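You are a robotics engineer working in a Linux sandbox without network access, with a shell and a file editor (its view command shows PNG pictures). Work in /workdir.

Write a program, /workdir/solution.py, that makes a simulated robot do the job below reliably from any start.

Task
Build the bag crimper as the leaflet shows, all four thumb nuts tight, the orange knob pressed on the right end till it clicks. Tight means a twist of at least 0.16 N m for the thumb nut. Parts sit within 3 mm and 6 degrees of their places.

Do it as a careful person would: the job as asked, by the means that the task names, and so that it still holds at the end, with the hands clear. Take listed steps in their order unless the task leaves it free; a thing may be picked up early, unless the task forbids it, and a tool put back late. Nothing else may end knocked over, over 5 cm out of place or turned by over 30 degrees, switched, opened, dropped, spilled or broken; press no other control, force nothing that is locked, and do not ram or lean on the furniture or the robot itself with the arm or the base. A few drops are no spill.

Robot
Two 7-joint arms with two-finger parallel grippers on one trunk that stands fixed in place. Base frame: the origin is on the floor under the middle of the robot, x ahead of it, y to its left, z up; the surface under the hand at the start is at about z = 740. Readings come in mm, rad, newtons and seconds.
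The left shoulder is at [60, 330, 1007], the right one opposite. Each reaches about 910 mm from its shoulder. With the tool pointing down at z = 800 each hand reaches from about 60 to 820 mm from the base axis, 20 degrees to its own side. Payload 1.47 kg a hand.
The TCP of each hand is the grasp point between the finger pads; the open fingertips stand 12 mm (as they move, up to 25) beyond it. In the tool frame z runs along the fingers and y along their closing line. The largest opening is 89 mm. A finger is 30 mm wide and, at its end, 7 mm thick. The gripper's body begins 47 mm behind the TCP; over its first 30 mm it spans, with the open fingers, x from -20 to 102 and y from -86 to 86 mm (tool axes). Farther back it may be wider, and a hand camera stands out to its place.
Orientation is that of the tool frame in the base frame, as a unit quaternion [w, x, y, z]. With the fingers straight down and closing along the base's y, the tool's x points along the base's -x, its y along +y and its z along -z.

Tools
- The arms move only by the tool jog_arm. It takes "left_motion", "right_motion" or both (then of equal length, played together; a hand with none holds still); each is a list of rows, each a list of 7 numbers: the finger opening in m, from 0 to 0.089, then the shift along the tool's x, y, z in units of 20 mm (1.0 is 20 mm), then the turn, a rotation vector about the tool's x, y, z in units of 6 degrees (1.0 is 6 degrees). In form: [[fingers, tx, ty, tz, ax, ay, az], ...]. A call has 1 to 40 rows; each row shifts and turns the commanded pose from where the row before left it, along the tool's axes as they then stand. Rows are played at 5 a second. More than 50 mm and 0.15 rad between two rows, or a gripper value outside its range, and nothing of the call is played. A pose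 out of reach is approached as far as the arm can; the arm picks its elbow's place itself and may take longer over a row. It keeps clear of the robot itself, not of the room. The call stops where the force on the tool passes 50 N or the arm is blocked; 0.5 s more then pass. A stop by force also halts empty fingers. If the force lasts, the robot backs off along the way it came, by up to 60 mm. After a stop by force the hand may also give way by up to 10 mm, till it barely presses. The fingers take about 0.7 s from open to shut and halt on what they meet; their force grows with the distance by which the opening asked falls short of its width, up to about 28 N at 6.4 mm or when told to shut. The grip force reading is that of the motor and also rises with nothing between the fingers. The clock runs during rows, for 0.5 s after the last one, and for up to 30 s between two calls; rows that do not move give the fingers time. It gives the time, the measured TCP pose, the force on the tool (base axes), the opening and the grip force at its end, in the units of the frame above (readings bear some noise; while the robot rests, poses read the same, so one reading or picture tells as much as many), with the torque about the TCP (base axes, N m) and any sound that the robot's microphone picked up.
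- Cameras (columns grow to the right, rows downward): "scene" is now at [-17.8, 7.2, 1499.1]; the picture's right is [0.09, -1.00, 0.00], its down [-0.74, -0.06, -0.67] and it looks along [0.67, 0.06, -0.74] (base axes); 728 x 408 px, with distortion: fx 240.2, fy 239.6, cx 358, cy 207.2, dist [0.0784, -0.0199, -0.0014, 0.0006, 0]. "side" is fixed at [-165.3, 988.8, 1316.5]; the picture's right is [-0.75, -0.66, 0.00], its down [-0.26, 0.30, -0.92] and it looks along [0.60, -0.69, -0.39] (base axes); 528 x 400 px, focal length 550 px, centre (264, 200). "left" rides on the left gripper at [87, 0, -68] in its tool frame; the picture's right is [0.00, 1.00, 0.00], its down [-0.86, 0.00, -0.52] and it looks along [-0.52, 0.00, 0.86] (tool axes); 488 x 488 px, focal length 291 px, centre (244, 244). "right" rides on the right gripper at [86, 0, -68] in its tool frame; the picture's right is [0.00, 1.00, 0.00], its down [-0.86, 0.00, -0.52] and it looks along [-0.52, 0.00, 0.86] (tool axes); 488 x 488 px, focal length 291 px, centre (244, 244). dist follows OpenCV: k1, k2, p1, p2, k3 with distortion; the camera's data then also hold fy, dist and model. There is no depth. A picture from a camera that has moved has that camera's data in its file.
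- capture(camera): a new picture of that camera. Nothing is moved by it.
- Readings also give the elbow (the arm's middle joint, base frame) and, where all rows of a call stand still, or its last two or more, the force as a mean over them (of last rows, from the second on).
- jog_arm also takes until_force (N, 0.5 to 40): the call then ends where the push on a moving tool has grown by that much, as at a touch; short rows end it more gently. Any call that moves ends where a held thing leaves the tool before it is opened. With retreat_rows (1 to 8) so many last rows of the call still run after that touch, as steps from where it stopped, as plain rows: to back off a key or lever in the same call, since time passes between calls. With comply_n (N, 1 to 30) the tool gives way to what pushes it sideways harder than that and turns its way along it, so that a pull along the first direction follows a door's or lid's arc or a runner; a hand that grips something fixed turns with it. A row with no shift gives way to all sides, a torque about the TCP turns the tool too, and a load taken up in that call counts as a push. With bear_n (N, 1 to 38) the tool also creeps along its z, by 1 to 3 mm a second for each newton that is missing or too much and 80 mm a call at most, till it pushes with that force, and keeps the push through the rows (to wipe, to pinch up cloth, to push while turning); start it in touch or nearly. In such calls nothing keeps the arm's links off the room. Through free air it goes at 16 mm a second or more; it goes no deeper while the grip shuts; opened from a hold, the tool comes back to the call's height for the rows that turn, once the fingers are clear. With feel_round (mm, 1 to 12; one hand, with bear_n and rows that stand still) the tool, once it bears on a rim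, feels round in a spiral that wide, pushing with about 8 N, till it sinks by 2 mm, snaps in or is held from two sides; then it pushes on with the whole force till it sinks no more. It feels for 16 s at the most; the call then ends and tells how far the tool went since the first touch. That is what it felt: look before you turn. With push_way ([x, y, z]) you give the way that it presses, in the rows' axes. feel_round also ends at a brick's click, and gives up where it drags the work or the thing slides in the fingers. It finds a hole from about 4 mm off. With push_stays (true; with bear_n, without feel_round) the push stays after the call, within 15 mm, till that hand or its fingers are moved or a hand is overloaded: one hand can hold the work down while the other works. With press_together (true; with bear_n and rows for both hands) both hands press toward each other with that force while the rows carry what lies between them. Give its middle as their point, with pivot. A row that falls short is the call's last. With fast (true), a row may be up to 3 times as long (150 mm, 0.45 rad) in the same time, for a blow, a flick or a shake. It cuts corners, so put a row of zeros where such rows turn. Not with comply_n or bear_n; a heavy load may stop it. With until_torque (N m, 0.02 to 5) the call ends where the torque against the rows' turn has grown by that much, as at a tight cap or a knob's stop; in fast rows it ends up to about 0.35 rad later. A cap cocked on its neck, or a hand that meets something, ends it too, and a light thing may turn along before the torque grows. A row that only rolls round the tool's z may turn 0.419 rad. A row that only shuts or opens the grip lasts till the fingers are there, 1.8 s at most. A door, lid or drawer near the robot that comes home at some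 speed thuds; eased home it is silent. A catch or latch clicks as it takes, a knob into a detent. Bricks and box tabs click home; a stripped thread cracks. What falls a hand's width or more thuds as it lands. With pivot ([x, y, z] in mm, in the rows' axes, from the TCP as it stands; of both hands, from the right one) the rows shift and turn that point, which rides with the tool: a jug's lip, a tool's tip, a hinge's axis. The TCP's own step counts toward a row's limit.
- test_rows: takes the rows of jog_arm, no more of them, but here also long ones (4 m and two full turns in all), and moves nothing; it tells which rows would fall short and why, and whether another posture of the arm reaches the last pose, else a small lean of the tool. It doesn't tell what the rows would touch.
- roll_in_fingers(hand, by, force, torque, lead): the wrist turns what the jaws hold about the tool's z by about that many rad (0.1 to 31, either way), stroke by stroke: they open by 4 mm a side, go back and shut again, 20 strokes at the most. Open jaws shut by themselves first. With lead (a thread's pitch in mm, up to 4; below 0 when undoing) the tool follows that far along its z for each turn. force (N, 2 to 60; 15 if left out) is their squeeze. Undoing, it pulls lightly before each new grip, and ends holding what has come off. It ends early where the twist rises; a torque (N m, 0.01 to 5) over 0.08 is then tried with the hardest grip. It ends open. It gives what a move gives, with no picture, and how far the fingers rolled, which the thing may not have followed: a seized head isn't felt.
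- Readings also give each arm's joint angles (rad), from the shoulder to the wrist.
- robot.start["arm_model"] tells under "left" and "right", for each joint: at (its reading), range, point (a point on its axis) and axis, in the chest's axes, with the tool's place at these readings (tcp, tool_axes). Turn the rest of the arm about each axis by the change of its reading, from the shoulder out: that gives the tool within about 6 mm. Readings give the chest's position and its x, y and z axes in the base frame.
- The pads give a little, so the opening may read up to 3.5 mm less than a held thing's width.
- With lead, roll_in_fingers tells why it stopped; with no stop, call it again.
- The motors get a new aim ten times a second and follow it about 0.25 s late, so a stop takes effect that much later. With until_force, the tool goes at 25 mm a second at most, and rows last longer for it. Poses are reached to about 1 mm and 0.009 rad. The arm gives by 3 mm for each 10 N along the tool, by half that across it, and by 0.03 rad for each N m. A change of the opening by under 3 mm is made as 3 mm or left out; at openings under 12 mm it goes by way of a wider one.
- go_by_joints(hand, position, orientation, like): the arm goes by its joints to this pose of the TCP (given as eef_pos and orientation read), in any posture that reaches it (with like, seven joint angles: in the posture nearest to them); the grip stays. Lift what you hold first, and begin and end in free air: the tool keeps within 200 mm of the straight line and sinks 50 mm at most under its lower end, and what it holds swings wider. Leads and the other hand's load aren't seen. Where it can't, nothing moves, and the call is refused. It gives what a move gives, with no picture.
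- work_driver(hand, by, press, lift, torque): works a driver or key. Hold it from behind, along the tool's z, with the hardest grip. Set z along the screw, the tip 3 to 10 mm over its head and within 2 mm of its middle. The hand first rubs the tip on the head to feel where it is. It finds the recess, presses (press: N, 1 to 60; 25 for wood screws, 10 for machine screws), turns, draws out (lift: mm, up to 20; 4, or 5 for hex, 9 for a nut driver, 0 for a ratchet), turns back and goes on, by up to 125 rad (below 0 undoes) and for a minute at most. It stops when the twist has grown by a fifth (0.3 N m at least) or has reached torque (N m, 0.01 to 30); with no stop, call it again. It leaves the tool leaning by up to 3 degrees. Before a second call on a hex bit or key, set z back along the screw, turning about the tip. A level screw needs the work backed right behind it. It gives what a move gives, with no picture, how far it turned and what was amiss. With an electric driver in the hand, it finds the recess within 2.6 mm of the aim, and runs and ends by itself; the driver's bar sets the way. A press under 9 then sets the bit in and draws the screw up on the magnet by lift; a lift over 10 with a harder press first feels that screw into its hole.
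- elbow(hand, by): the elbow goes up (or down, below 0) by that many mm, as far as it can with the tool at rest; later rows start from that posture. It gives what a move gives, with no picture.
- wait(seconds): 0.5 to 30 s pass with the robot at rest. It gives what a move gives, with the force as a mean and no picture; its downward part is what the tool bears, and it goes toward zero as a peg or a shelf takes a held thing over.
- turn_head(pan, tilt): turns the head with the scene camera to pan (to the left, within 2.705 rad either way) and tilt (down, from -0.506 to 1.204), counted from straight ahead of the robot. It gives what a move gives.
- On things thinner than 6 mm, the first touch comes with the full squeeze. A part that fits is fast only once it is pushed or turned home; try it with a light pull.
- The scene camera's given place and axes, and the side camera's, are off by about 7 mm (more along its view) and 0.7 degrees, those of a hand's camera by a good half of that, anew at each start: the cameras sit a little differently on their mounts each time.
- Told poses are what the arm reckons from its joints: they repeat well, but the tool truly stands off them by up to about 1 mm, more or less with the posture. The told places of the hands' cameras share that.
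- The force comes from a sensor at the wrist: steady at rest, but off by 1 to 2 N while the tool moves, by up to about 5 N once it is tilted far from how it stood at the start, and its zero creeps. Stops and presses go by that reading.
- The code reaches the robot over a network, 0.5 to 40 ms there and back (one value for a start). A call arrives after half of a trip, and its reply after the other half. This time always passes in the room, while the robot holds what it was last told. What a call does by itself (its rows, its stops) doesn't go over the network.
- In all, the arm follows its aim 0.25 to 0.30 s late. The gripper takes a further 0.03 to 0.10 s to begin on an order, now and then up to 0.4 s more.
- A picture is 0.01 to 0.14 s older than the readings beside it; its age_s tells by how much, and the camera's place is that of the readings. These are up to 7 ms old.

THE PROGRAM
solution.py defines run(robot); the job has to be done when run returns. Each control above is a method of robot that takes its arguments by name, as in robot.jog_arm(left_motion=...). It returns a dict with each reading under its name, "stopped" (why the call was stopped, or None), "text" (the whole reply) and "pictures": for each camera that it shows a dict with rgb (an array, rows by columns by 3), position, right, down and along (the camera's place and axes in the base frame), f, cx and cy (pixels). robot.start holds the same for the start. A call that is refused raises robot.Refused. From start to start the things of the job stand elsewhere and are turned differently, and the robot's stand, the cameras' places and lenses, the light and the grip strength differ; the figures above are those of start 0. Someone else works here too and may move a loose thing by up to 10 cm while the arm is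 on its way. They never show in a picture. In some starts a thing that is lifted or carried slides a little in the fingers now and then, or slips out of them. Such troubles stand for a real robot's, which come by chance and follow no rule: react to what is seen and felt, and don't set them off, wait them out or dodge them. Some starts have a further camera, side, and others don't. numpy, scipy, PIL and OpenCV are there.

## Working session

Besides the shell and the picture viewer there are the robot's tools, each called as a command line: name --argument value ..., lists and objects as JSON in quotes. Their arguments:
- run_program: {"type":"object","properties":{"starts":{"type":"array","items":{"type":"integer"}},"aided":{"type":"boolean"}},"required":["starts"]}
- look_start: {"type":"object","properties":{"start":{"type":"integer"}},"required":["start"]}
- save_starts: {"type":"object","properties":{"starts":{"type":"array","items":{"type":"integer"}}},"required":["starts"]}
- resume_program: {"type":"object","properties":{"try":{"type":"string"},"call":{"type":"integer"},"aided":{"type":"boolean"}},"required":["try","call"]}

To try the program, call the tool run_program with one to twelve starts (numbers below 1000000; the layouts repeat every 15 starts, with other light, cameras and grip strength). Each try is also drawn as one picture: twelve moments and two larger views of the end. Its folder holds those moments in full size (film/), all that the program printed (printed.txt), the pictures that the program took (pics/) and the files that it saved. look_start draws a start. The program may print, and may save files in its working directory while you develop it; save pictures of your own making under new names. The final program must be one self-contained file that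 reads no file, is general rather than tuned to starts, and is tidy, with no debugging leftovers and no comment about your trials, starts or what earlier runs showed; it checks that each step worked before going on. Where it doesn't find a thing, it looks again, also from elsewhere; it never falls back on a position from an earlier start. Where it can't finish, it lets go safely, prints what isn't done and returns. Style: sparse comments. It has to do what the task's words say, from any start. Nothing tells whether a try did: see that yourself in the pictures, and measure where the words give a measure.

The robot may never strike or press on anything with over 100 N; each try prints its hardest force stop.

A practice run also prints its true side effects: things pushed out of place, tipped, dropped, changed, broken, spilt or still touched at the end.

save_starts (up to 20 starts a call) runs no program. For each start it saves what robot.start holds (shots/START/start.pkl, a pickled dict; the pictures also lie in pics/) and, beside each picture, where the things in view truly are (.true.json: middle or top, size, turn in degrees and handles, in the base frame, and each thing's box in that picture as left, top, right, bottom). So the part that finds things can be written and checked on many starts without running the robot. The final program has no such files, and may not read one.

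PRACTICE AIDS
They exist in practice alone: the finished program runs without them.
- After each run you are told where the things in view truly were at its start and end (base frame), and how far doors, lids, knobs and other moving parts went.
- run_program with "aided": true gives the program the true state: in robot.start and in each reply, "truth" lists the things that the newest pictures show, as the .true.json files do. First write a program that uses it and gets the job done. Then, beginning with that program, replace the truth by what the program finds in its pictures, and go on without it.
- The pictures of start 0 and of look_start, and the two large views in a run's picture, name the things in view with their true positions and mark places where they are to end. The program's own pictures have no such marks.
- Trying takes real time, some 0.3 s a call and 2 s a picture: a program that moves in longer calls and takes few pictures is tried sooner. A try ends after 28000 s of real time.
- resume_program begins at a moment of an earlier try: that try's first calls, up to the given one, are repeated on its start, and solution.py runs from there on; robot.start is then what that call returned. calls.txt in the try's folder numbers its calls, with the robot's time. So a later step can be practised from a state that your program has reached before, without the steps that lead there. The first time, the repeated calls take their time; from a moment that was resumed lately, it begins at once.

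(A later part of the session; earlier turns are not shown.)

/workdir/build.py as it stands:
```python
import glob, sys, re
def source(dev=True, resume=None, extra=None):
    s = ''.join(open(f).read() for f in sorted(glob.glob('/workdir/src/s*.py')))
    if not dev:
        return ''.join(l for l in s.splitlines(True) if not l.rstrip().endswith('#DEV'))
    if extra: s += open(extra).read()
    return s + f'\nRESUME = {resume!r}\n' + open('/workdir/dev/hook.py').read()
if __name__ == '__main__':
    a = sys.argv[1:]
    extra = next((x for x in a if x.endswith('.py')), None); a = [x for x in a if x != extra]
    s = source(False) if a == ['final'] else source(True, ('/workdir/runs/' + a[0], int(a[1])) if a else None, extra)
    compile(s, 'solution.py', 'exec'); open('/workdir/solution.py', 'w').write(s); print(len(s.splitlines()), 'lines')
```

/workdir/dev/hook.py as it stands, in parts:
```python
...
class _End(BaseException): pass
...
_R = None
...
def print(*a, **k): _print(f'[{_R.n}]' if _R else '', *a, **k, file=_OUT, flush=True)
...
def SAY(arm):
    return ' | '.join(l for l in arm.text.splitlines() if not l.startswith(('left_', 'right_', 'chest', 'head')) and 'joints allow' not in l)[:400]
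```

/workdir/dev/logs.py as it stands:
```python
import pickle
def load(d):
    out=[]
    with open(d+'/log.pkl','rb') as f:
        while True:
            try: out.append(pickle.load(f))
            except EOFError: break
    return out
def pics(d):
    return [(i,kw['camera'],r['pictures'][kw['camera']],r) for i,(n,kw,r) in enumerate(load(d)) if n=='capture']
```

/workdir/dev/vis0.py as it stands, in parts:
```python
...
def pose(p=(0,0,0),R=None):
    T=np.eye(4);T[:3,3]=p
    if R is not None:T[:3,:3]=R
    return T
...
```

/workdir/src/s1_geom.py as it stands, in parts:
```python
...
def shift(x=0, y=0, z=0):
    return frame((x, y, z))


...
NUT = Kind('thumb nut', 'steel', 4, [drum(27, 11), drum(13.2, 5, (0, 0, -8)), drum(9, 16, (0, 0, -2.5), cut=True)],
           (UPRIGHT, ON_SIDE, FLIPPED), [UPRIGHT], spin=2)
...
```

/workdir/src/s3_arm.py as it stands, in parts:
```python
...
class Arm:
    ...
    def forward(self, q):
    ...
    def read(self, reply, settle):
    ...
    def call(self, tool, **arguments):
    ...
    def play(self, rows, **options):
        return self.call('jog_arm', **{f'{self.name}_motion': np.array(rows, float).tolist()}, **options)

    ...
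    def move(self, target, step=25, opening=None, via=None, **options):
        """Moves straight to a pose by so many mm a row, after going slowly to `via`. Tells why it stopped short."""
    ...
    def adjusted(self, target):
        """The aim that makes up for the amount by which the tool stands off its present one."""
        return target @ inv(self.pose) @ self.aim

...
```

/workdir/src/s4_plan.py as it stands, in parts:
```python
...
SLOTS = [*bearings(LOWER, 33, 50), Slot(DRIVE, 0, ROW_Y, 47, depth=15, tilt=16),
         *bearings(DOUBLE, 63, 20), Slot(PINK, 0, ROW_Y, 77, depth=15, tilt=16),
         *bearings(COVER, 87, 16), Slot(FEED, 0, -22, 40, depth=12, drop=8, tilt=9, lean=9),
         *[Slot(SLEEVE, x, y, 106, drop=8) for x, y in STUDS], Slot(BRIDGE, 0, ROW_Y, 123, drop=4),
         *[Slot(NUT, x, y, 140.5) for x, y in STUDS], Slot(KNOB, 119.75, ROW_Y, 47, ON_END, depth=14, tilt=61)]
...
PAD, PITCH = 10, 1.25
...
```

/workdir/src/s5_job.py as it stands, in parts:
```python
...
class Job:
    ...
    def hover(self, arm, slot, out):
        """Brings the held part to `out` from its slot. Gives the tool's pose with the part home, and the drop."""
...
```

run_program --starts '[0,3,5,1,2,14,7,11,12]' --aided true

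```text
start 0: the program ran to its end; ended at 974 s after 766 calls; force stops 0; side effects: none; picture: runs/014_start0/film.png
truly, at the start (base frame, mm): crimper base middle [685.0, -80.0, 810.0], turned -98.0 degrees; feed block middle [549.0, -2.0, 762.0], turned -98.0 degrees; lower bearing middle [470.0, 409.0, 755.0], turned -165.0 degrees; lower bearing middle [857.0, 167.0, 755.0], turned 85.0 degrees; double bearing middle [735.0, 111.0, 755.0], turned 21.0 degrees; double bearing middle [556.0, 231.0, 755.0], turned -116.0 degrees; bearing cover middle [546.0, 424.0, 749.0], turned 37.0 degrees; bearing cover middle [652.0, 408.0, 749.0], turned 2.0 degrees; long axle roller middle [686.0, -281.0, 764.0], turned -89.0 degrees; pink roller middle [699.0, -343.0, 764.0], turned -89.0 degrees; spring sleeve middle [490.0, 306.0, 750.0], turned 78.0 degrees; spring sleeve middle [647.0, 97.0, 750.0], turned 158.0 degrees; spring sleeve middle [680.0, 147.0, 750.0], turned -114.0 degrees; spring sleeve middle [505.0, 107.0, 750.0], turned -149.0 degrees; crimper bridge middle [857.0, -489.0, 747.0], turned -13.0 degrees; thumb nut middle [630.0, 191.0, 748.0], turned -11.0 degrees
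truly, at the end (base frame, mm): crimper base middle [505.0, -37.0, 810.0], turned -95.0 degrees; feed block middle [322.0, 60.0, 762.0], turned -134.0 degrees; lower bearing middle [534.0, 46.0, 773.0], turned -95.0 degrees; lower bearing middle [857.0, 167.0, 755.0], turned 85.0 degrees; double bearing middle [735.0, 111.0, 755.0], turned 21.0 degrees; double bearing middle [556.0, 231.0, 755.0], turned -116.0 degrees; bearing cover middle [546.0, 424.0, 749.0], turned 37.0 degrees; bearing cover middle [652.0, 408.0, 749.0], turned 2.0 degrees; long axle roller middle [686.0, -281.0, 764.0], turned -89.0 degrees; pink roller middle [699.0, -343.0, 764.0], turned -89.0 degrees; spring sleeve middle [490.0, 306.0, 750.0], turned 78.0 degrees; spring sleeve middle [647.0, 97.0, 750.0], turned 158.0 degrees; spring sleeve middle [680.0, 147.0, 750.0], turned -114.0 degrees; spring sleeve middle [505.0, 107.0, 750.0], turned -149.0 degrees; crimper bridge middle [857.0, -489.0, 747.0], turned -13.0 degrees; thumb nut middle [630.0, 191.0, 748.0], turned -11.0 degrees
[766] no lower bearing was found
[766] Not done: giving up
[766] END sim 974.4 real 1845 cpu 130

start 3: the program ran to its end; ended at 876 s after 459 calls; force stops 1, the hardest at 50 N; side effects: none; picture: runs/014_start3/film.png
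truly, at the start (base frame, mm): crimper base middle [663.0, -195.0, 810.0], turned -100.0 degrees; feed block middle [400.0, -324.0, 762.0], turned -19.0 degrees; lower bearing middle [741.0, -11.0, 755.0], turned 156.0 degrees; lower bearing middle [415.0, 79.0, 755.0], turned -113.0 degrees; double bearing middle [563.0, 346.0, 755.0], turned 99.0 degrees; double bearing middle [670.0, 292.0, 755.0], turned -157.0 degrees; bearing cover middle [362.0, 209.0, 749.0], turned -86.0 degrees; bearing cover middle [776.0, 197.0, 749.0], turned 171.0 degrees; long axle roller middle [615.0, -360.0, 764.0], turned -90.0 degrees; pink roller middle [627.0, -422.0, 764.0], turned -90.0 degrees; spring sleeve middle [539.0, 187.0, 750.0], turned -168.0 degrees; spring sleeve middle [422.0, 17.0, 750.0], turned -95.0 degrees; spring sleeve middle [736.0, 93.0, 750.0], turned -104.0 degrees; spring sleeve middle [384.0, 171.0, 750.0], turned 174.0 degrees; crimper bridge middle [731.0, -567.0, 747.0], turned -101.0 degrees; thumb nut middle [634.0, 124.0, 748.0], turned -63.0 degrees
truly, at the end (base frame, mm): crimper base middle [524.0, -35.0, 810.0], turned -100.0 degrees; feed block middle [502.0, -31.0, 780.0], turned 80.0 degrees; lower bearing middle [531.0, -123.0, 773.0], turned 80.0 degrees; lower bearing middle [560.0, 44.0, 773.0], turned -100.0 degrees; double bearing middle [560.0, 44.0, 803.0], turned 80.0 degrees; double bearing middle [531.0, -123.0, 803.0], turned -100.0 degrees; bearing cover middle [560.0, 44.0, 827.0], turned -100.0 degrees; bearing cover middle [531.0, -123.0, 827.0], turned -100.0 degrees; long axle roller middle [543.0, -53.0, 787.0], turned -10.0 degrees; pink roller middle [545.0, -41.0, 817.0], turned -10.0 degrees; spring sleeve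 middle [533.0, 50.0, 846.0], turned 169.0 degrees; spring sleeve middle [559.0, -127.0, 846.0], turned -109.0 degrees; spring sleeve middle [503.0, -117.0, 846.0], turned 177.0 degrees; spring sleeve middle [588.0, 41.0, 846.0], turned 178.0 degrees; crimper bridge middle [545.0, -38.0, 863.0], turned 80.0 degrees; thumb nut middle [634.0, 124.0, 748.0], turned -63.0 degrees
[459] the thumb nut cannot be reached
[459] Not done: giving up
[459] END sim 876.0 real 2650 cpu 75

start 5: the program ran to its end; ended at 975 s after 391 calls; force stops 0; side effects: none; picture: runs/014_start5/film.png
truly, at the start (base frame, mm): crimper base middle [689.0, -55.0, 810.0], turned -92.0 degrees; feed block middle [545.0, -44.0, 762.0], turned 71.0 degrees; lower bearing middle [682.0, 179.0, 755.0], turned -159.0 degrees; lower bearing middle [580.0, 138.0, 755.0], turned 102.0 degrees; double bearing middle [431.0, -70.0, 755.0], turned -80.0 degrees; double bearing middle [789.0, 491.0, 755.0], turned -76.0 degrees; bearing cover middle [563.0, 258.0, 749.0], turned -171.0 degrees; bearing cover middle [719.0, 423.0, 749.0], turned 179.0 degrees; long axle roller middle [670.0, -230.0, 764.0], turned -88.0 degrees; pink roller middle [684.0, -292.0, 764.0], turned -88.0 degrees; spring sleeve middle [366.0, 400.0, 750.0], turned 79.0 degrees; spring sleeve middle [747.0, 227.0, 750.0], turned -38.0 degrees; spring sleeve middle [599.0, 498.0, 750.0], turned 50.0 degrees; spring sleeve middle [644.0, 251.0, 750.0], turned 41.0 degrees; crimper bridge middle [903.0, -373.0, 747.0], turned 19.0 degrees; thumb nut middle [711.0, 330.0, 748.0], turned 55.0 degrees
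truly, at the end (base frame, mm): crimper base middle [496.0, -57.0, 810.0], turned -112.0 degrees; feed block middle [476.0, -48.0, 780.0], turned 68.0 degrees; lower bearing middle [484.0, -144.0, 773.0], turned -112.0 degrees; lower bearing middle [549.0, 14.0, 773.0], turned 68.0 degrees; double bearing middle [549.0, 14.0, 803.0], turned -112.0 degrees; double bearing middle [484.0, -144.0, 803.0], turned -112.0 degrees; bearing cover middle [549.0, 14.0, 827.0], turned -112.0 degrees; bearing cover middle [483.0, -144.0, 827.0], turned 68.0 degrees; long axle roller middle [512.0, -76.0, 787.0], turned -23.0 degrees; pink roller middle [516.0, -67.0, 817.0], turned -23.0 degrees; spring sleeve middle [575.0, 3.0, 846.0], turned 30.0 degrees; spring sleeve middle [458.0, -134.0, 846.0], turned -73.0 degrees; spring sleeve middle [523.0, 25.0, 846.0], turned -8.0 degrees; spring sleeve middle [510.0, -154.0, 846.0], turned 15.0 degrees; crimper bridge middle [517.0, -65.0, 863.0], turned 68.0 degrees; thumb nut middle [514.0, -156.0, 900.0], turned -170.0 degrees
[382]    load 0.73 0.73 change [-1.7 -0.  -2. ] [ 0.  -0.2 -0. ] open 41.6
[389]    seated (np.float64(0.7027027027027027), 111) [ 1.  -1.8 12.2]
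[391] END sim 974.7 real 4411 cpu 52

start 1: the program ran to its end; ended at 664 s after 367 calls; force stops 0; side effects: none; picture: runs/014_start1/film.png
truly, at the start (base frame, mm): crimper base middle [680.0, -117.0, 810.0], turned -78.0 degrees; feed block middle [509.0, -83.0, 762.0], turned -83.0 degrees; lower bearing middle [404.0, -94.0, 755.0], turned -134.0 degrees; lower bearing middle [883.0, 234.0, 755.0], turned 3.0 degrees; double bearing middle [694.0, 139.0, 755.0], turned -41.0 degrees; double bearing middle [559.0, 112.0, 755.0], turned 10.0 degrees; bearing cover middle [497.0, 356.0, 749.0], turned -81.0 degrees; bearing cover middle [331.0, 138.0, 749.0], turned 62.0 degrees; long axle roller middle [596.0, -307.0, 764.0], turned -89.0 degrees; pink roller middle [609.0, -369.0, 764.0], turned -89.0 degrees; spring sleeve middle [432.0, -3.0, 750.0], turned 127.0 degrees; spring sleeve middle [560.0, 222.0, 750.0], turned -140.0 degrees; spring sleeve middle [476.0, 218.0, 750.0], turned -17.0 degrees; spring sleeve middle [565.0, 350.0, 750.0], turned -98.0 degrees; crimper bridge middle [611.0, -553.0, 747.0], turned 2.0 degrees; thumb nut middle [616.0, 185.0, 748.0], turned -54.0 degrees
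truly, at the end (base frame, mm): crimper base middle [529.0, 12.0, 810.0], turned -75.0 degrees; feed block middle [507.0, 7.0, 780.0], turned -75.0 degrees; lower bearing middle [528.0, 100.0, 773.0], turned -75.0 degrees; lower bearing middle [573.0, -63.0, 773.0], turned -75.0 degrees; double bearing middle [573.0, -63.0, 803.0], turned -75.0 degrees; double bearing middle [528.0, 100.0, 803.0], turned 105.0 degrees; bearing cover middle [573.0, -63.0, 827.0], turned -75.0 degrees; bearing cover middle [528.0, 100.0, 827.0], turned 105.0 degrees; long axle roller middle [554.0, 7.0, 787.0], turned 15.0 degrees; pink roller middle [550.0, 19.0, 817.0], turned 15.0 degrees; spring sleeve middle [547.0, -72.0, 846.0], turned 127.0 degrees; spring sleeve middle [600.0, -57.0, 846.0], turned -155.0 degrees; spring sleeve middle [555.0, 107.0, 846.0], turned -32.0 degrees; spring sleeve middle [501.0, 92.0, 846.0], turned -128.0 degrees; crimper bridge middle [550.0, 18.0, 863.0], turned 106.0 degrees; thumb nut middle [600.0, -56.0, 883.0], turned 106.0 degrees
[367] the thumb nut cannot be reached
[367] Not done: giving up
[367] END sim 663.9 real 2055 cpu 40

start 2: the program ran to its end; ended at 641 s after 394 calls; force stops 0; side effects: none; picture: runs/014_start2/film.png
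truly, at the start (base frame, mm): crimper base middle [735.0, -137.0, 810.0], turned -86.0 degrees; feed block middle [543.0, -217.0, 762.0], turned 166.0 degrees; lower bearing middle [420.0, -93.0, 755.0], turned 126.0 degrees; lower bearing middle [428.0, 180.0, 755.0], turned 67.0 degrees; double bearing middle [592.0, -4.0, 755.0], turned 68.0 degrees; double bearing middle [377.0, 35.0, 755.0], turned -68.0 degrees; bearing cover middle [684.0, 115.0, 749.0], turned -123.0 degrees; bearing cover middle [590.0, 311.0, 749.0], turned -56.0 degrees; long axle roller middle [696.0, -303.0, 764.0], turned -79.0 degrees; pink roller middle [719.0, -362.0, 764.0], turned -79.0 degrees; spring sleeve middle [798.0, 56.0, 750.0], turned 113.0 degrees; spring sleeve middle [526.0, -64.0, 750.0], turned -69.0 degrees; spring sleeve middle [691.0, 36.0, 750.0], turned -33.0 degrees; spring sleeve middle [721.0, 300.0, 750.0], turned 16.0 degrees; crimper bridge middle [665.0, -566.0, 747.0], turned 55.0 degrees; thumb nut middle [588.0, 149.0, 748.0], turned -121.0 degrees
truly, at the end (base frame, mm): crimper base middle [525.0, 12.0, 810.0], turned -74.0 degrees; feed block middle [504.0, 6.0, 780.0], turned -74.0 degrees; lower bearing middle [571.0, -64.0, 773.0], turned 106.0 degrees; lower bearing middle [522.0, 100.0, 773.0], turned 106.0 degrees; double bearing middle [523.0, 100.0, 803.0], turned 106.0 degrees; double bearing middle [571.0, -63.0, 803.0], turned -74.0 degrees; bearing cover middle [523.0, 100.0, 827.0], turned -74.0 degrees; bearing cover middle [570.0, -63.0, 827.0], turned -73.0 degrees; long axle roller middle [550.0, 8.0, 787.0], turned 16.0 degrees; pink roller middle [547.0, 18.0, 817.0], turned 16.0 degrees; spring sleeve middle [798.0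, 56.0, 750.0], turned 113.0 degrees; spring sleeve middle [549.0, 108.0, 846.0], turned -54.0 degrees; spring sleeve middle [551.0, 232.0, 748.0], turned -121.0 degrees; spring sleeve middle [721.0, 300.0, 750.0], turned 16.0 degrees; crimper bridge middle [665.0, -566.0, 747.0], turned 55.0 degrees; thumb nut middle [633.0, 190.0, 748.0], turned -121.0 degrees
AttributeError: 'NoneType' object has no attribute 'at'

[394] END sim 640.8 real 1349 cpu 41

start 14: the program ran to its end; ended at 1065 s after 493 calls; force stops 1, the hardest at 50 N; side effects: none; picture: runs/014_start14/film.png
truly, at the start (base frame, mm): crimper base middle [659.0, -206.0, 810.0], turned -90.0 degrees; feed block middle [507.0, -267.0, 762.0], turned 96.0 degrees; lower bearing middle [414.0, -318.0, 755.0], turned 139.0 degrees; lower bearing middle [795.0, 92.0, 755.0], turned -169.0 degrees; double bearing middle [564.0, 146.0, 755.0], turned -119.0 degrees; double bearing middle [765.0, -174.0, 755.0], turned -1.0 degrees; bearing cover middle [450.0, -148.0, 749.0], turned -104.0 degrees; bearing cover middle [300.0, -88.0, 749.0], turned -61.0 degrees; long axle roller middle [562.0, -424.0, 764.0], turned -71.0 degrees; pink roller middle [594.0, -479.0, 764.0], turned -71.0 degrees; spring sleeve middle [530.0, -162.0, 750.0], turned -133.0 degrees; spring sleeve middle [656.0, -45.0, 750.0], turned 21.0 degrees; spring sleeve middle [488.0, -91.0, 750.0], turned -2.0 degrees; spring sleeve middle [597.0, 64.0, 750.0], turned -67.0 degrees; crimper bridge middle [709.0, -652.0, 747.0], turned -98.0 degrees; thumb nut middle [673.0, 48.0, 748.0], turned -126.0 degrees
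truly, at the end (base frame, mm): crimper base middle [543.0, -18.0, 810.0], turned -74.0 degrees; feed block middle [522.0, -23.0, 780.0], turned 106.0 degrees; lower bearing middle [542.0, 69.0, 773.0], turned 106.0 degrees; lower bearing middle [587.0, -94.0, 773.0], turned -74.0 degrees; double bearing middle [542.0, 69.0, 803.0], turned -74.0 degrees; double bearing middle [587.0, -94.0, 803.0], turned -74.0 degrees; bearing cover middle [587.0, -94.0, 827.0], turned -74.0 degrees; bearing cover middle [542.0, 69.0, 827.0], turned -74.0 degrees; long axle roller middle [568.0, -24.0, 787.0], turned 16.0 degrees; pink roller middle [565.0, -14.0, 817.0], turned 16.0 degrees; spring sleeve middle [614.0, -86.0, 846.0], turned -51.0 degrees; spring sleeve middle [515.0, 62.0, 846.0], turned -29.0 degrees; spring sleeve middle [560.0, -101.0, 846.0], turned -96.0 degrees; crimper bridge middle [565.0, -11.0, 863.0], turned 106.0 degrees; thumb nut middle [615.0, -86.0, 899.0], turned 50.0 degrees; thumb nut middle [614.0, -86.0, 883.0], turned 43.0 degrees
[493] the thumb nut cannot be reached
[493] Not done: giving up
[493] END sim 1065.2 real 3865 cpu 61

start 7: the program ran to its end; ended at 890 s after 401 calls; force stops 0; side effects: none; picture: runs/014_start7/film.png
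truly, at the start (base frame, mm): crimper base middle [513.0, -125.0, 810.0], turned 1.0 degrees; feed block middle [438.0, -320.0, 762.0], turned 71.0 degrees; lower bearing middle [516.0, 34.0, 755.0], turned 17.0 degrees; lower bearing middle [683.0, -147.0, 755.0], turned -43.0 degrees; double bearing middle [595.0, 19.0, 755.0], turned -15.0 degrees; double bearing middle [647.0, 408.0, 755.0], turned 117.0 degrees; bearing cover middle [683.0, 76.0, 749.0], turned -133.0 degrees; bearing cover middle [518.0, 114.0, 749.0], turned 74.0 degrees; long axle roller middle [614.0, -288.0, 764.0], turned -69.0 degrees; pink roller middle [648.0, -341.0, 764.0], turned -69.0 degrees; spring sleeve middle [839.0, 84.0, 750.0], turned 111.0 degrees; spring sleeve middle [360.0, 168.0, 750.0], turned -54.0 degrees; spring sleeve middle [755.0, 179.0, 750.0], turned -143.0 degrees; spring sleeve middle [493.0, 277.0, 750.0], turned 173.0 degrees; crimper bridge middle [778.0, -500.0, 747.0], turned -149.0 degrees; thumb nut middle [589.0, 206.0, 748.0], turned 58.0 degrees
truly, at the end (base frame, mm): crimper base middle [447.0, -113.0, 810.0], turned -80.0 degrees; feed block middle [425.0, -116.0, 780.0], turned 100.0 degrees; lower bearing middle [483.0, -193.0, 773.0], turned 100.0 degrees; lower bearing middle [455.0, -25.0, 773.0], turned -80.0 degrees; double bearing middle [483.0, -193.0, 803.0], turned -80.0 degrees; double bearing middle [454.0, -25.0, 803.0], turned 100.0 degrees; bearing cover middle [483.0, -193.0, 827.0], turned -80.0 degrees; bearing cover middle [454.0, -25.0, 827.0], turned 100.0 degrees; long axle roller middle [471.0, -120.0, 787.0], turned 9.0 degrees; pink roller middle [469.0, -111.0, 817.0], turned 10.0 degrees; spring sleeve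 middle [455.0, -197.0, 846.0], turned 87.0 degrees; spring sleeve middle [482.0, -20.0, 846.0], turned -77.0 degrees; spring sleeve middle [510.0, -187.0, 846.0], turned -177.0 degrees; spring sleeve middle [427.0, -29.0, 846.0], turned 103.0 degrees; crimper bridge middle [469.0, -108.0, 863.0], turned -81.0 degrees; thumb nut middle [511.0, -188.0, 883.0], turned 153.0 degrees
[401] the thumb nut cannot be reached
[401] Not done: giving up
[401] END sim 890.1 real 3347 cpu 49

start 11: the program ran to its end; ended at 825 s after 449 calls; force stops 1, the hardest at 52 N; side effects: none; picture: runs/014_start11/film.png
truly, at the start (base frame, mm): crimper base middle [636.0, -138.0, 810.0], turned 84.0 degrees; feed block middle [420.0, -97.0, 762.0], turned -143.0 degrees; lower bearing middle [440.0, -6.0, 755.0], turned 98.0 degrees; lower bearing middle [755.0, 12.0, 755.0], turned 177.0 degrees; double bearing middle [490.0, 328.0, 755.0], turned 138.0 degrees; double bearing middle [709.0, 301.0, 755.0], turned 162.0 degrees; bearing cover middle [586.0, 282.0, 749.0], turned -129.0 degrees; bearing cover middle [612.0, 148.0, 749.0], turned 85.0 degrees; long axle roller middle [601.0, -319.0, 764.0], turned -104.0 degrees; pink roller middle [599.0, -383.0, 764.0], turned -104.0 degrees; spring sleeve middle [393.0, 135.0, 750.0], turned -144.0 degrees; spring sleeve middle [509.0, 240.0, 750.0], turned -89.0 degrees; spring sleeve middle [499.0, 108.0, 750.0], turned 27.0 degrees; spring sleeve middle [768.0, 224.0, 750.0], turned -150.0 degrees; crimper bridge middle [824.0, -510.0, 747.0], turned 147.0 degrees; thumb nut middle [708.0, 97.0, 748.0], turned -56.0 degrees
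truly, at the end (base frame, mm): crimper base middle [563.0, -27.0, 810.0], turned 73.0 degrees; feed block middle [585.0, -34.0, 780.0], turned -107.0 degrees; lower bearing middle [518.0, -101.0, 773.0], turned 73.0 degrees; lower bearing middle [567.0, 61.0, 773.0], turned 73.0 degrees; double bearing middle [518.0, -101.0, 803.0], turned 73.0 degrees; double bearing middle [567.0, 61.0, 803.0], turned 73.0 degrees; bearing cover middle [518.0, -101.0, 827.0], turned -107.0 degrees; bearing cover middle [567.0, 61.0, 827.0], turned 73.0 degrees; long axle roller middle [546.0, -9.0, 787.0], turned 163.0 degrees; pink roller middle [543.0, -20.0, 817.0], turned -17.0 degrees; spring sleeve middle [490.0, -94.0, 846.0], turned -159.0 degrees; spring sleeve middle [544.0, -110.0, 846.0], turned -118.0 degrees; spring sleeve middle [540.0, 69.0, 846.0], turned 7.0 degrees; spring sleeve middle [594.0, 52.0, 846.0], turned -167.0 degrees; crimper bridge middle [542.0, -21.0, 863.0], turned -107.0 degrees; thumb nut middle [436.0, 75.0, 748.0], turned 60.0 degrees
[449] the thumb nut cannot be reached
[449] Not done: giving up
[449] END sim 825.2 real 2859 cpu 58

start 12: the program ran to its end; ended at 464 s after 276 calls; force stops 0; side effects: none; picture: runs/014_start12/film.png
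truly, at the start (base frame, mm): crimper base middle [699.0, -117.0, 810.0], turned -85.0 degrees; feed block middle [461.0, -231.0, 762.0], turned -19.0 degrees; lower bearing middle [557.0, -66.0, 755.0], turned 102.0 degrees; lower bearing middle [547.0, -16.0, 755.0], turned -100.0 degrees; double bearing middle [474.0, -111.0, 755.0], turned 164.0 degrees; double bearing middle [857.0, 280.0, 755.0], turned 38.0 degrees; bearing cover middle [761.0, 95.0, 749.0], turned 59.0 degrees; bearing cover middle [474.0, 41.0, 749.0], turned -70.0 degrees; long axle roller middle [645.0, -355.0, 764.0], turned -99.0 degrees; pink roller middle [648.0, -418.0, 764.0], turned -99.0 degrees; spring sleeve middle [612.0, 126.0, 750.0], turned -155.0 degrees; spring sleeve middle [398.0, 94.0, 750.0], turned 109.0 degrees; spring sleeve middle [457.0, 228.0, 750.0], turned -125.0 degrees; spring sleeve middle [578.0, 36.0, 750.0], turned 53.0 degrees; crimper bridge middle [875.0, -498.0, 747.0], turned 164.0 degrees; thumb nut middle [513.0, 179.0, 748.0], turned -31.0 degrees
truly, at the end (base frame, mm): crimper base middle [528.0, 3.0, 810.0], turned -81.0 degrees; feed block middle [461.0, -231.0, 762.0], turned -19.0 degrees; lower bearing middle [562.0, -78.0, 773.0], turned 98.0 degrees; lower bearing middle [537.0, 90.0, 773.0], turned -82.0 degrees; double bearing middle [323.0, -109.0, 755.0], turned 135.0 degrees; double bearing middle [857.0, 280.0, 755.0], turned 38.0 degrees; bearing cover middle [761.0, 95.0, 749.0], turned 59.0 degrees; bearing cover middle [671.0, 170.0, 749.0], turned -90.0 degrees; long axle roller middle [645.0, -355.0, 764.0], turned -99.0 degrees; pink roller middle [648.0, -418.0, 764.0], turned -99.0 degrees; spring sleeve middle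 [612.0, 126.0, 750.0], turned -155.0 degrees; spring sleeve middle [398.0, 94.0, 750.0], turned 109.0 degrees; spring sleeve middle [457.0, 228.0, 750.0], turned -125.0 degrees; spring sleeve middle [652.0, 90.0, 750.0], turned 53.0 degrees; crimper bridge middle [875.0, -498.0, 747.0], turned 164.0 degrees; thumb nut middle [513.0, 179.0, 748.0], turned -31.0 degrees
[276] the long axle roller cannot be reached
[276] Not done: giving up
[276] END sim 464.2 real 852 cpu 54
```

```bash
cd /workdir/runs; f() { sed -n "/SLOT $2/,\$p" $1/dev.txt | grep -v -e 'base fit' | uniq | cut -c1-${3:-170}; }; f 014_start5 thumb 330 | head -30; echo; f 014_start7 thumb 250| head -22; echo; f 014_start1 thumb 250 | head -14
```

```text
[314] SLOT thumb nut at 85, 50
[317]  take left thumb nut [644. 366. 750.] slant 0 open 51.0 load [ 0.   0.  17.3]
[323]    load 0.84 0.84 change [-1.4  0.   0.2] [ 0.   0.6 -0. ] open 27.6
[325]    load 0.83 0.83 change [-0.3  0.   0.3] [ 0.   0.2 -0. ] open 27.6
[325]    off [0.9 0.1 0.5] [ 0.1  0.1 -0.2] drop 0
[326]    stop stopped in row 8 (left hand): the force on the tool changed by as much [ 0.3 -0.3  0.2] [ 0.  -0.8 -2.7]
[326]    on stud [  0.1   0.2 -11.1] [ 0.3 -0.3  0.2]
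[327] roll_in_fingers was refused: refused: the controller broke the call off; the robot may have moved
[331] SLOT thumb nut at 85, 50
[334]  take right thumb nut [ 527. -129.  886.] slant 0 open 51.0 load [-0.   0.  17.3]
[338]    SLIP jog_arm [ 526. -129.  952.] 0.0 stopped in row 6 (right hand): the held thing left the tool; the commanded pose is now the measured one
[338] the thumb nut slipped out
[341]    maybe thumb nut [ 553. -290.  754.] -101 [ 0.  1. -0.] 0.74
[341] SLOT thumb nut at 85, 50
[344]  take left thumb nut [712. 330. 750.] slant 0 open 51.0 load [ 0.   0.  17.3]
[350]    load 0.82 0.82 change [-1.4  0.1 -0.4] [ 0.   0.7 -0. ] open 28.1
[352]    load 0.83 0.83 change [-0.2 -0.  -0.5] [ 0.   0.5 -0. ] open 27.6
[352]    off [-0.9 -0.5 -3.5] [0.4 0.5 0.2] drop 0
[353]    stop stopped in row 4 (left hand): the force on the tool changed by as much [ 0.7 -0.1  0.4] [ -1.4  -0.2 -20.3]
[353]    on stud [ 0.5 -0.5  3.3] [ 0.7 -0.1  0.4]
[354]    rolled [-0.5 -0.4  5.5] [ 0.1 -0.5  0.1] [0.07 0.03 0.  ] None t: 732.9 | fingers rolled: 18.5 | strokes: 7
[355]    rolled [0.4 2.1 7.4] [ 0.2 -0.2  0.3] [0.01 0.05 0.01] None t: 792.0 | fingers rolled: 15.708 | strokes: 6
[356]    rolled [ 1.7  0.2 10.8] [ 0.4 -0.2  0.1] [0.02 0.07 0.01] None t: 851.8 | fingers rolled: 15.708 | strokes: 6
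[357]    rolled [ 2.3  0.8 11.2] [ 0.  -0.2  0.2] [0.01 0.02 0.01] None t: 911.5 | fingers rolled: 15.708 | strokes: 6
[360]    seated (np.float64(0.6477272727272727), 88) [-0.7  0.5  2.9]
[360] SLOT knob at 120, 22
[363]  take right knob [ 535. -318.  752.] slant 30 open 64.4 load [ 6.5 -0.  19. ]
[375]    load 0.7 0.7 change [-1.6  0.  -1. ] [ 0.  -1.1 -0. ] open 41.6
[377]    load 0.69 0.69 change [-0.3  0.   0.2] [-0.  -0.2  0. ] open 41.6
[377]    off [ 6.  13.   1.4] [ 0.2 -0.1 -0.1] drop 0

[314] SLOT thumb nut at 85, 50
[317]  take left thumb nut [590. 205. 750.] slant 0 open 51.0 load [-0.   0.  17.3]
[323]    load 0.94 0.94 change [-1.   0.   0.3] [ 0.  1. -0.] open 27.2
[325]    load 0.93 0.93 change [-0.1  0.   0.1] [ 0.   0.3 -0. ] open 27.2
[325]    off [-0.6 -0.5  0.9] [-0.3  0.   0. ] drop 0
[326]    stop stopped in row 9 (left hand): the force on the tool changed by as much [ 0.2 -0.1  0.5] [-0.4  0.1 -3.9]
[326]    on stud [  0.1  -0.1 -10.1] [ 0.2 -0.1  0.5]
[327] roll_in_fingers was refused: refused: the controller broke the call off; the robot may have moved
[331] SLOT thumb nut at 85, 50
[334]  take right thumb nut [ 503. -152.  884.] slant 0 open 51.0 load [ 0.   0.  17.2]
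[339]    load 0.38 0.65 change [4.8 0.1 2.6] [  0.  -35.9   0. ] open 29.1
[339]  set down thumb nut [ 484. -252.  758.] [-0. -0.  1.] slant 36
[340]    SLIP go_by_joints [ 502. -170.  971.] 0.0 stopped (right hand): the held thing left the tool; the commanded pose is now the measured one
[340]    swing refused
[348]    lost thumb nut [ 484. -252.  750.] 0
[348]    maybe thumb nut [ 493. -211.  753.] -168 [-0.  1.  0.] 0.74
[351]  take left thumb nut [656. 242. 750.] slant 0 open 51.0 load [ 0.   0.  17.3]
[357]    load 0.77 0.77 change [ 0.6 -0.   2.2] [-0.   0.6  0. ] open 26.9
[359]    load 0.92 0.92 change [-1.1  0.   0.7] [-0.   0.9  0. ] open 26.9
[359]    off [ 1.4 -8.2 -3.7] [ 0.4  1.  -0.4] drop 0
[361]    load 0.97 0.97 change [-0.3 -0.   0.3] [-0.   0.5  0. ] open 26.9
[361]    off [-0.3 -1.5 -3.4] [0.6 0.7 0.1] drop 0

[313] SLOT thumb nut at 85, 50
[316]  take left thumb nut [616. 184. 750.] slant 0 open 51.0 load [ 0.   0.  17.3]
[322]    load 0.86 0.86 change [-0.3  0.   0.4] [-0.   0.5  0. ] open 27.5
[324]    load 0.86 0.86 change [-0.  0.  0.] [-0.   0.3  0. ] open 27.5
[324]    off [1.3 0.2 0.3] [0.4 0.2 0. ] drop 0
[325]    stop stopped in row 8 (left hand): the force on the tool changed by as much [-0.5  0.7  0.4] [-0.3  0.4 -4.5]
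[325]    on stud [ 0.6 -0.3 -9.4] [-0.5  0.7  0.4]
[326] roll_in_fingers was refused: refused: the controller broke the call off; the robot may have moved
[330] SLOT thumb nut at 85, 50
[333]  take right thumb nut [602. -54. 884.] slant 0 open 51.0 load [-0.   0.  17.3]
[337]    SLIP jog_arm [602. -54. 954.] 0.0 stopped in row 6 (right hand): the held thing left the tool; the commanded pose is now the measured one
[337] the thumb nut slipped out
[340]    found thumb nut [555. -96. 754.] -141 [-0.  1.  0.] 0.92
[340] SLOT thumb nut at 85, 50
```

```bash
cd /workdir/runs && for s in 1 3 5 7 11 14; do echo == $s; grep -n -A2 roll_in 014_start$s/calls.txt | cut -c1-200 | head -8; done; ls -la --time-style=full-iso 014_start1 | head -20; grep -h -e rolled -e refused -e 'on stud' 014_start{3,11,14}/dev.txt | cut -c1-260; grep roll_in 011*/calls.txt 010*/calls.txt | cut -c1-200 | head
```

```text
== 1
== 3
== 5
353:353 732.9 s roll_in_fingers
354:354 792.0 s roll_in_fingers
355:355 851.8 s roll_in_fingers
356:356 911.5 s roll_in_fingers
357-357 912.5 s jog_arm
358-358 913.6 s jog_arm
== 7
362:362 747.4 s roll_in_fingers
363:363 806.9 s roll_in_fingers
364:364 868.0 s roll_in_fingers
365-365 869.0 s jog_arm
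366-366 870.1 s jog_arm
== 11
== 14
453:453 862.5 s roll_in_fingers
454:454 922.0 s roll_in_fingers
455:455 981.9 s roll_in_fingers
456:456 1041.9 s roll_in_fingers
457-457 1042.8 s jog_arm
458-458 1044.4 s jog_arm
total 71992
drwxr-xr-x  4 agent agent     4096 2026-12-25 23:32:55.628820712 +0000 .
drwxr-xr-x 38 agent agent     4096 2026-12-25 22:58:35.176733805 +0000 ..
-rw-r--r--  1 agent agent     7475 1970-01-01 00:00:00.000000000 +0000 calls.txt
-rw-r--r--  1 agent agent    18054 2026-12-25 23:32:14.772818988 +0000 dev.txt
drwxr-xr-x  2 agent agent     4096 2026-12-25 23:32:55.528820707 +0000 film
-rw-r--r--  1 agent agent  1290156 1970-01-01 00:00:00.000000000 +0000 film.png
-rw-r--r--  1 agent agent 72282410 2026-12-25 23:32:14.476818976 +0000 log.pkl
drwxr-xr-x  2 agent agent    12288 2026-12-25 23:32:14.454464767 +0000 pics
-rw-r--r--  1 agent agent      102 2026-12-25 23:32:14.772818988 +0000 printed.txt
-rw-r--r--  1 agent agent    76044 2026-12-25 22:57:58.333504056 +0000 solution.py
[386]    on stud [-0.  -0.5 -8.9] [0.1 0.2 0.6]
[387] roll_in_fingers was refused: refused: the controller broke the call off; the robot may have moved
[347]    on stud [  0.3   0.5 -10.5] [-0.1  0.6  0.2]
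[348] roll_in_fingers was refused: refused: the controller broke the call off; the robot may have moved
[372]    on stud [-0.1 -0.   2.7] [-0.3 -0.2  0.6]
[373] roll_in_fingers was refused: refused: the controller broke the call off; the robot may have moved
[219]    swing refused
[419]    on stud [ 0.1  0.6 -9.6] [-0.1  0.4 -0.4]
[420] roll_in_fingers was refused: refused: the controller broke the call off; the robot may have moved
[433]    swing refused
[453]    on stud [0.4 0.  3.1] [-0.4  0.4  0.9]
[454]    rolled [ 2.1 -1.3  1.3] [-0.4  0.1 -0.4] [ 0.   -0.07 -0.03] None t: 862.5 | stops so far: 1, the hardest at 50 N | fingers rolled: 18.5 | strokes: 7
[455]    rolled [ 2.3 -1.4  0.8] [-0.5  0.3 -0.2] [-0.03 -0.1  -0.02] None t: 922.0 | stops so far: 1, the hardest at 50 N | fingers rolled: 15.708 | strokes: 6
[456]    rolled [ 2.6 -0.1  0.9] [-0.7 -0.2 -0.2] [ 0.04 -0.11 -0.02] None t: 981.9 | stops so far: 1, the hardest at 50 N | fingers rolled: 15.533 | strokes: 6
[457]    rolled [ 0.9 -0.1  0.3] [-0.2 -0.1 -0.2] [ 0.05 -0.04 -0.04] None t: 1041.9 | stops so far: 1, the hardest at 50 N | fingers rolled: 15.882 | strokes: 6
011_start9/calls.txt:79 192.9 s roll_in_fingers
011_start9/calls.txt:80 252.9 s roll_in_fingers
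011_start9/calls.txt:81 276.9 s roll_in_fingers
011_start9/calls.txt:96 359.6 s roll_in_fingers
011_start9/calls.txt:97 419.9 s roll_in_fingers
011_start9/calls.txt:98 444.4 s roll_in_fingers
```

```bash
cd /workdir/runs && python - <<'EOF'
import sys; sys.path[:0]=['../dev']
import logs
for s,n in ((1,326),(5,327),(7,327),(3,387),(14,420),(11,373)):
    L=logs.load(f'014_start{s}')
    for i in range(n-1,n+2):
        nm,kw,r=L[i]
        print(s,i,nm,r if isinstance(r,str) else (r['t'],r['left_eef_pos'],r['left_opening'],r['left_orientation'],r['left_joint angles'][-1],r['right_eef_pos'],r['right_opening']))
EOF
sed -n 322,329p 014_start1/calls.txt; ls -la --time-style=full-iso 014_start1/pics | tail -22 | cut -c30-120 | grep png; nproc
```

```text
1 325 jog_arm (569.5, [603.4, -52.2, 906.1], 27.5, [-0.002, 0.97, -0.244, -0.007], 0.126, [330.0, -460.0, 1016.4], 32.3)
1 326 roll_in_fingers refused: the controller broke the call off; the robot may have moved
1 327 jog_arm (628.1, [603.1, -51.4, 903.9], 32.3, [0.004, 0.968, -0.252, -0.011], 0.12, [330.0, -460.0, 1016.4], 32.3)
5 326 jog_arm (590.8, [527.0, -130.6, 905.4], 27.2, [-0.002, 0.913, -0.408, -0.002], -0.051, [329.0, -460.4, 1016.4], 32.5)
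5 327 roll_in_fingers refused: the controller broke the call off; the robot may have moved
5 328 jog_arm (631.2, [526.2, -129.7, 903.3], 32.0, [0.002, 0.331, 0.944, 0.001], -2.806, [329.0, -460.5, 1016.4], 32.5)
7 326 jog_arm (567.9, [505.7, -152.8, 905.8], 27.2, [0.001, 0.925, -0.38, -0.005], 0.051, [330.8, -460.2, 1016.5], 32.8)
7 327 roll_in_fingers refused: the controller broke the call off; the robot may have moved
7 328 jog_arm (627.7, [505.5, -151.8, 901.7], 32.3, [0.001, 0.952, -0.306, -0.006], 0.239, [330.8, -460.2, 1016.5], 32.8)
3 386 jog_arm (705.1, [566.0, -100.7, 906.6], 27.2, [-0.004, 0.954, -0.301, -0.01], 0.101, [331.0, -459.4, 1017.0], 32.3)
3 387 roll_in_fingers refused: the controller broke the call off; the robot may have moved
3 388 jog_arm (764.4, [565.2, -99.3, 904.2], 32.3, [0.005, 0.975, -0.222, -0.012], 0.272, [331.0, -459.5, 1017.0], 32.3)
14 419 jog_arm (686.2, [603.7, -60.0, 906.2], 27.5, [-0.003, 0.937, -0.349, -0.007], -0.079, [330.1, -459.8, 1016.8], 33.6)
14 420 roll_in_fingers refused: the controller broke the call off; the robot may have moved
14 421 jog_arm (745.6, [603.3, -59.3, 903.7], 32.3, [-0.002, 0.983, -0.185, -0.011], 0.264, [330.1, -459.8, 1016.8], 33.6)
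11 372 jog_arm (670.5, [541.0, 69.9, 918.7], 27.2, [-0.001, 0.962, -0.274, -0.007], -0.054, [330.2, -461.0, 1016.8], 32.4)
11 373 roll_in_fingers refused: the controller broke the call off; the robot may have moved
11 374 jog_arm (731.4, [541.5, 69.8, 920.0], 32.4, [0.0, 0.801, -0.598, -0.018], -0.717, [330.2, -461.0, 1016.8], 32.4)
322 565.8 s capture
323 567.1 s jog_arm
324 567.1 s capture
325 569.5 s jog_arm
326 628.1 s jog_arm
327 629.7 s jog_arm
328 631.5 s jog_arm
329 631.5 s capture
90 1970-01-01 00:00:00.000000000 +0000 377_right.png
23 1970-01-01 00:00:00.000000000 +0000 384_right.png
60 1970-01-01 00:00:00.000000000 +0000 387_right.png
84 1970-01-01 00:00:00.000000000 +0000 390_right.png
15 1970-01-01 00:00:00.000000000 +0000 393_right.png
47 1970-01-01 00:00:00.000000000 +0000 396_right.png
14 1970-01-01 00:00:00.000000000 +0000 399_right.png
61 1970-01-01 00:00:00.000000000 +0000 402_right.png
53 1970-01-01 00:00:00.000000000 +0000 405_right.png
26 1970-01-01 00:00:00.000000000 +0000 409_right.png
90 1970-01-01 00:00:00.000000000 +0000 412_right.png
2
```

```bash
cd /workdir && python - <<'EOF'
import pickle
s=pickle.load(open('shots/1/start.pkl','rb'))
for h in ('left','right'): print(h, s['arm_model'][h]['range'])
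EOF
cat > dev/x7.py <<'EOF'
SLOTS[:]=[s for s in SLOTS if s.kind is not NUT or s.pose[0,3]>0 and s.pose[1,3]>0]
def screw_on(self, arm, slot):
    import time
    above, _ = self.hover(arm, slot, shift(z=slot.depth + 8))
    aim = arm.adjusted(above)
    arm.move(shift(z=-14) @ aim, 2, via=aim, until_force=4)
    arm.load = None
    def rep(tag, t0, stopped):
        print(tag, 'real', round(time.time() - t0), 't', _R.t, (arm.pose - above)[:3, 3].round(1), 'q7', arm.q[6], 'open', arm.opening, arm.force, arm.torque, stopped, SAY(arm)[12:])
    def nut():
        r = arm.robot.capture(camera=arm.name)
        print('   truth', [(t['name'], t.get('middle'), t.get('turn')) for t in r.get('truth', []) if t['name'] in ('thumb nut', 'crimper base')][:3])
    t0 = time.time(); rep('start', t0, None); nut()
    s = arm.call('roll_in_fingers', hand=arm.name, by=2.5, lead=PITCH, torque=0.25); rep('roll', t0, s); nut()
    def rolls(opening, angle):
        n = int(np.ceil(abs(angle) / 0.41))
        return [[opening / 1000, 0, 0, (angle > 0) * angle / 6.283 * PITCH / 20 / n, 0, 0, np.degrees(angle) / 6 / n]] * n
    sign = np.sign(arm.forward(arm.q)[2][6] @ arm.pose[:3, 2])
    for i in range(3):
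        t0 = time.time()
        s = arm.play(rolls(35, -2.5 - sign * arm.q[6]) + [[0.022] + [0] * 6]); rep('back', t0, s)
        t0 = time.time()
        s = arm.play(rolls(22, 5) + [[0.035] + [0] * 6], until_torque=0.12); rep('turn', t0, s); nut()
    raise _End()
Job.screw_on = screw_on
EOF
python build.py 014_start1 325 dev/x7.py; python - <<'EOF'
import sys; sys.path[:0]=['dev']
import logs
L=logs.load('runs/014_start1'); print(L[324][2]['truth'][0])
EOF
```

```text
left [[-3.05433, 3.05433], [-2.02458, 2.05949], [-3.05433, 3.05433], [-0.05236, 3.15905], [-3.05433, 3.05433], [-1.65806, 3.10669], [-3.05433, 3.05433]]
right [[-3.05433, 3.05433], [-2.02458, 2.05949], [-3.05433, 3.05433], [-0.05236, 3.15905], [-3.05433, 3.05433], [-1.65806, 3.10669], [-3.05433, 3.05433]]
1590 lines
{'name': 'crimper base', 'centre': [530.0, 15.0, 810.0], 'size': [220.0, 150.0, 140.0], 'yaw': -73.0, 'tilt': 0, 'foot_top_z': [740.0, 880.0]}
```

```bash
cd /workdir && sed -i "s/t.get('middle'), t.get('turn')/t.get('centre'), t.get('yaw')/" dev/x7.py && python build.py 014_start1 325 dev/x7.py
```

```text
1590 lines
```

resume_program --try "014_start1" --call 325 --aided true

```text
start 1: the program ran to its end; ended at 630 s after 12 calls; force stops 0; side effects: none; picture: runs/015_start1/film.png
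truly, at the start (base frame, mm): crimper base middle [680.0, -117.0, 810.0], turned -78.0 degrees; feed block middle [509.0, -83.0, 762.0], turned -83.0 degrees; lower bearing middle [404.0, -94.0, 755.0], turned -134.0 degrees; lower bearing middle [883.0, 234.0, 755.0], turned 3.0 degrees; double bearing middle [694.0, 139.0, 755.0], turned -41.0 degrees; double bearing middle [559.0, 112.0, 755.0], turned 10.0 degrees; bearing cover middle [497.0, 356.0, 749.0], turned -81.0 degrees; bearing cover middle [331.0, 138.0, 749.0], turned 62.0 degrees; long axle roller middle [596.0, -307.0, 764.0], turned -89.0 degrees; pink roller middle [609.0, -369.0, 764.0], turned -89.0 degrees; spring sleeve middle [432.0, -3.0, 750.0], turned 127.0 degrees; spring sleeve middle [560.0, 222.0, 750.0], turned -140.0 degrees; spring sleeve middle [476.0, 218.0, 750.0], turned -17.0 degrees; spring sleeve middle [565.0, 350.0, 750.0], turned -98.0 degrees; crimper bridge middle [611.0, -553.0, 747.0], turned 2.0 degrees; thumb nut middle [616.0, 185.0, 748.0], turned -54.0 degrees
truly, at the end (base frame, mm): crimper base middle [530.0, 15.0, 810.0], turned -73.0 degrees; feed block middle [509.0, 9.0, 780.0], turned -73.0 degrees; lower bearing middle [527.0, 103.0, 773.0], turned -73.0 degrees; lower bearing middle [576.0, -60.0, 773.0], turned -73.0 degrees; double bearing middle [576.0, -60.0, 803.0], turned -73.0 degrees; double bearing middle [527.0, 103.0, 803.0], turned 107.0 degrees; bearing cover middle [576.0, -60.0, 827.0], turned -73.0 degrees; bearing cover middle [527.0, 103.0, 827.0], turned 107.0 degrees; long axle roller middle [556.0, 10.0, 787.0], turned 17.0 degrees; pink roller middle [552.0, 21.0, 817.0], turned 17.0 degrees; spring sleeve middle [550.0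, -68.0, 846.0], turned 129.0 degrees; spring sleeve middle [603.0, -52.0, 846.0], turned -153.0 degrees; spring sleeve middle [554.0, 111.0, 846.0], turned -30.0 degrees; spring sleeve middle [500.0, 95.0, 846.0], turned -128.0 degrees; crimper bridge middle [551.0, 22.0, 863.0], turned 107.0 degrees; thumb nut middle [603.0, -52.0, 883.0], turned 37.0 degrees
[336] turn real 43 t 630.1 [  0.1   0.2 -13.5] q7 -2.506 open 34.3 [-0.5  0.8  0.5] [-0.11 -0.07 -0.01] None
[337]    truth [('crimper base', [530.0, 15.0, 810.0], -73.0), ('thumb nut', [603.0, -52.0, 883.0], 37.0)]
[337] END sim 630.1 real 750 cpu 28
```

```bash
cd /workdir; tail -14 $(ls -d runs/* | tail -1)/dev.txt | cut -c1-260
```

```text
[325] start real 0 t 569.5 [ 0.6 -0.3 -9.4] q7 0.126 open 27.5 [-0.5  0.7  0.4] [-0.1  -0.03 -0.04] None topped in row 8 (left hand): the force on the tool changed by as much as was asked; the commanded pose now lies on the row's line, as far along as the tool
[326]    truth [('crimper base', [530.0, 15.0, 810.0], -73.0), ('thumb nut', [603.0, -52.0, 886.0], -68.0)]
[327] roll real 528 t 605.2 [  0.1   0.4 -10.2] q7 -2.227 open 41.6 [-0.4  0.6  0.7] [-0.09 -0.04 -0.02] None ingers rolled: 2.496 | strokes: 2
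[328]    truth [('crimper base', [530.0, 15.0, 810.0], -73.0), ('thumb nut', [603.0, -52.0, 886.0], 147.0)]
[329] back real 23 t 609.6 [ -0.    0.9 -10.2] q7 2.234 open 27.3 [-0.8  1.5  0.7] [-0.15 -0.09  0.  ] None 
[330] turn real 35 t 613.1 [ -0.4   0.3 -11.6] q7 -2.47 open 34.3 [-0.7  1.   0.7] [-0.15 -0.1  -0.02] None 
[331]    truth [('crimper base', [530.0, 15.0, 810.0], -73.0), ('thumb nut', [603.0, -52.0, 885.0], -126.0)]
[332] back real 23 t 617.7 [ -0.2   0.6 -11.5] q7 2.215 open 27.3 [-0.6  1.4  0. ] [-0.18 -0.07 -0.01] None 
[333] turn real 40 t 621.2 [  0.2   0.4 -12.7] q7 -2.485 open 34.3 [-0.7  0.9  0.9] [-0.13 -0.11 -0.03] None 
[334]    truth [('crimper base', [530.0, 15.0, 810.0], -73.0), ('thumb nut', [603.0, -52.0, 884.0], -41.0)]
[335] back real 23 t 626.2 [  0.1   0.3 -12.7] q7 2.203 open 27.3 [-1.1  0.8  0.6] [-0.13 -0.13 -0.02] None 
[336] turn real 43 t 630.1 [  0.1   0.2 -13.5] q7 -2.506 open 34.3 [-0.5  0.8  0.5] [-0.11 -0.07 -0.01] None 
[337]    truth [('crimper base', [530.0, 15.0, 810.0], -73.0), ('thumb nut', [603.0, -52.0, 883.0], 37.0)]
[337] END sim 630.1 real 750 cpu 28
```

```bash
cd /workdir && python - <<'EOF'
s=open('dev/x7.py').read()
i=s.index("    s = arm.call('roll_in")
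s=s[:i]+'''    def rolls(opening, angle, step=0.41):
        n = int(np.ceil(abs(angle) / step))
        return [[opening / 1000, 0, 0, (angle > 0) * angle / 6.283 * PITCH / 20 / n, 0, 0, np.degrees(angle) / 6 / n]] * n
    sign = np.sign(arm.forward(arm.q)[2][6] @ arm.pose[:3, 2]); total = 0
    for i in range(12):
        t0 = time.time(); q = arm.q[6]
        s = arm.play(rolls(0, 2.75 - sign * arm.q[6], 0.41 if total < 28 else 0.15), until_torque=0.1)
        total += abs(arm.q[6] - q); rep(f'turn {total:.2f}', t0, s); nut()
        if s: break
        s = arm.play([[0.035] + [0] * 6] + rolls(35, -5.5) + [[0] * 7])
    for i in range(8):
        t0 = time.time()
        s = arm.play(rolls(0, 0.08, 0.02) + [[0] * 7] * 2); rep('tighten', t0, s); nut()
    s = arm.play([[0.035] + [0] * 6] * 3); rep('open', t0, s); nut()
    raise _End()
Job.screw_on = screw_on
'''
s=s.replace("if t['name'] in ('thumb nut', 'crimper base')","if t['name'] in ('thumb nut',)").replace("stopped, SAY(arm)[12:])","(stopped or '')[30:80], 'sound' in arm.text and arm.text[arm.text.index('sound'):][:50])")
open('dev/x7.py','w').write(s)
EOF
python build.py 014_start1 325 dev/x7.py
```

```text
1594 lines
```

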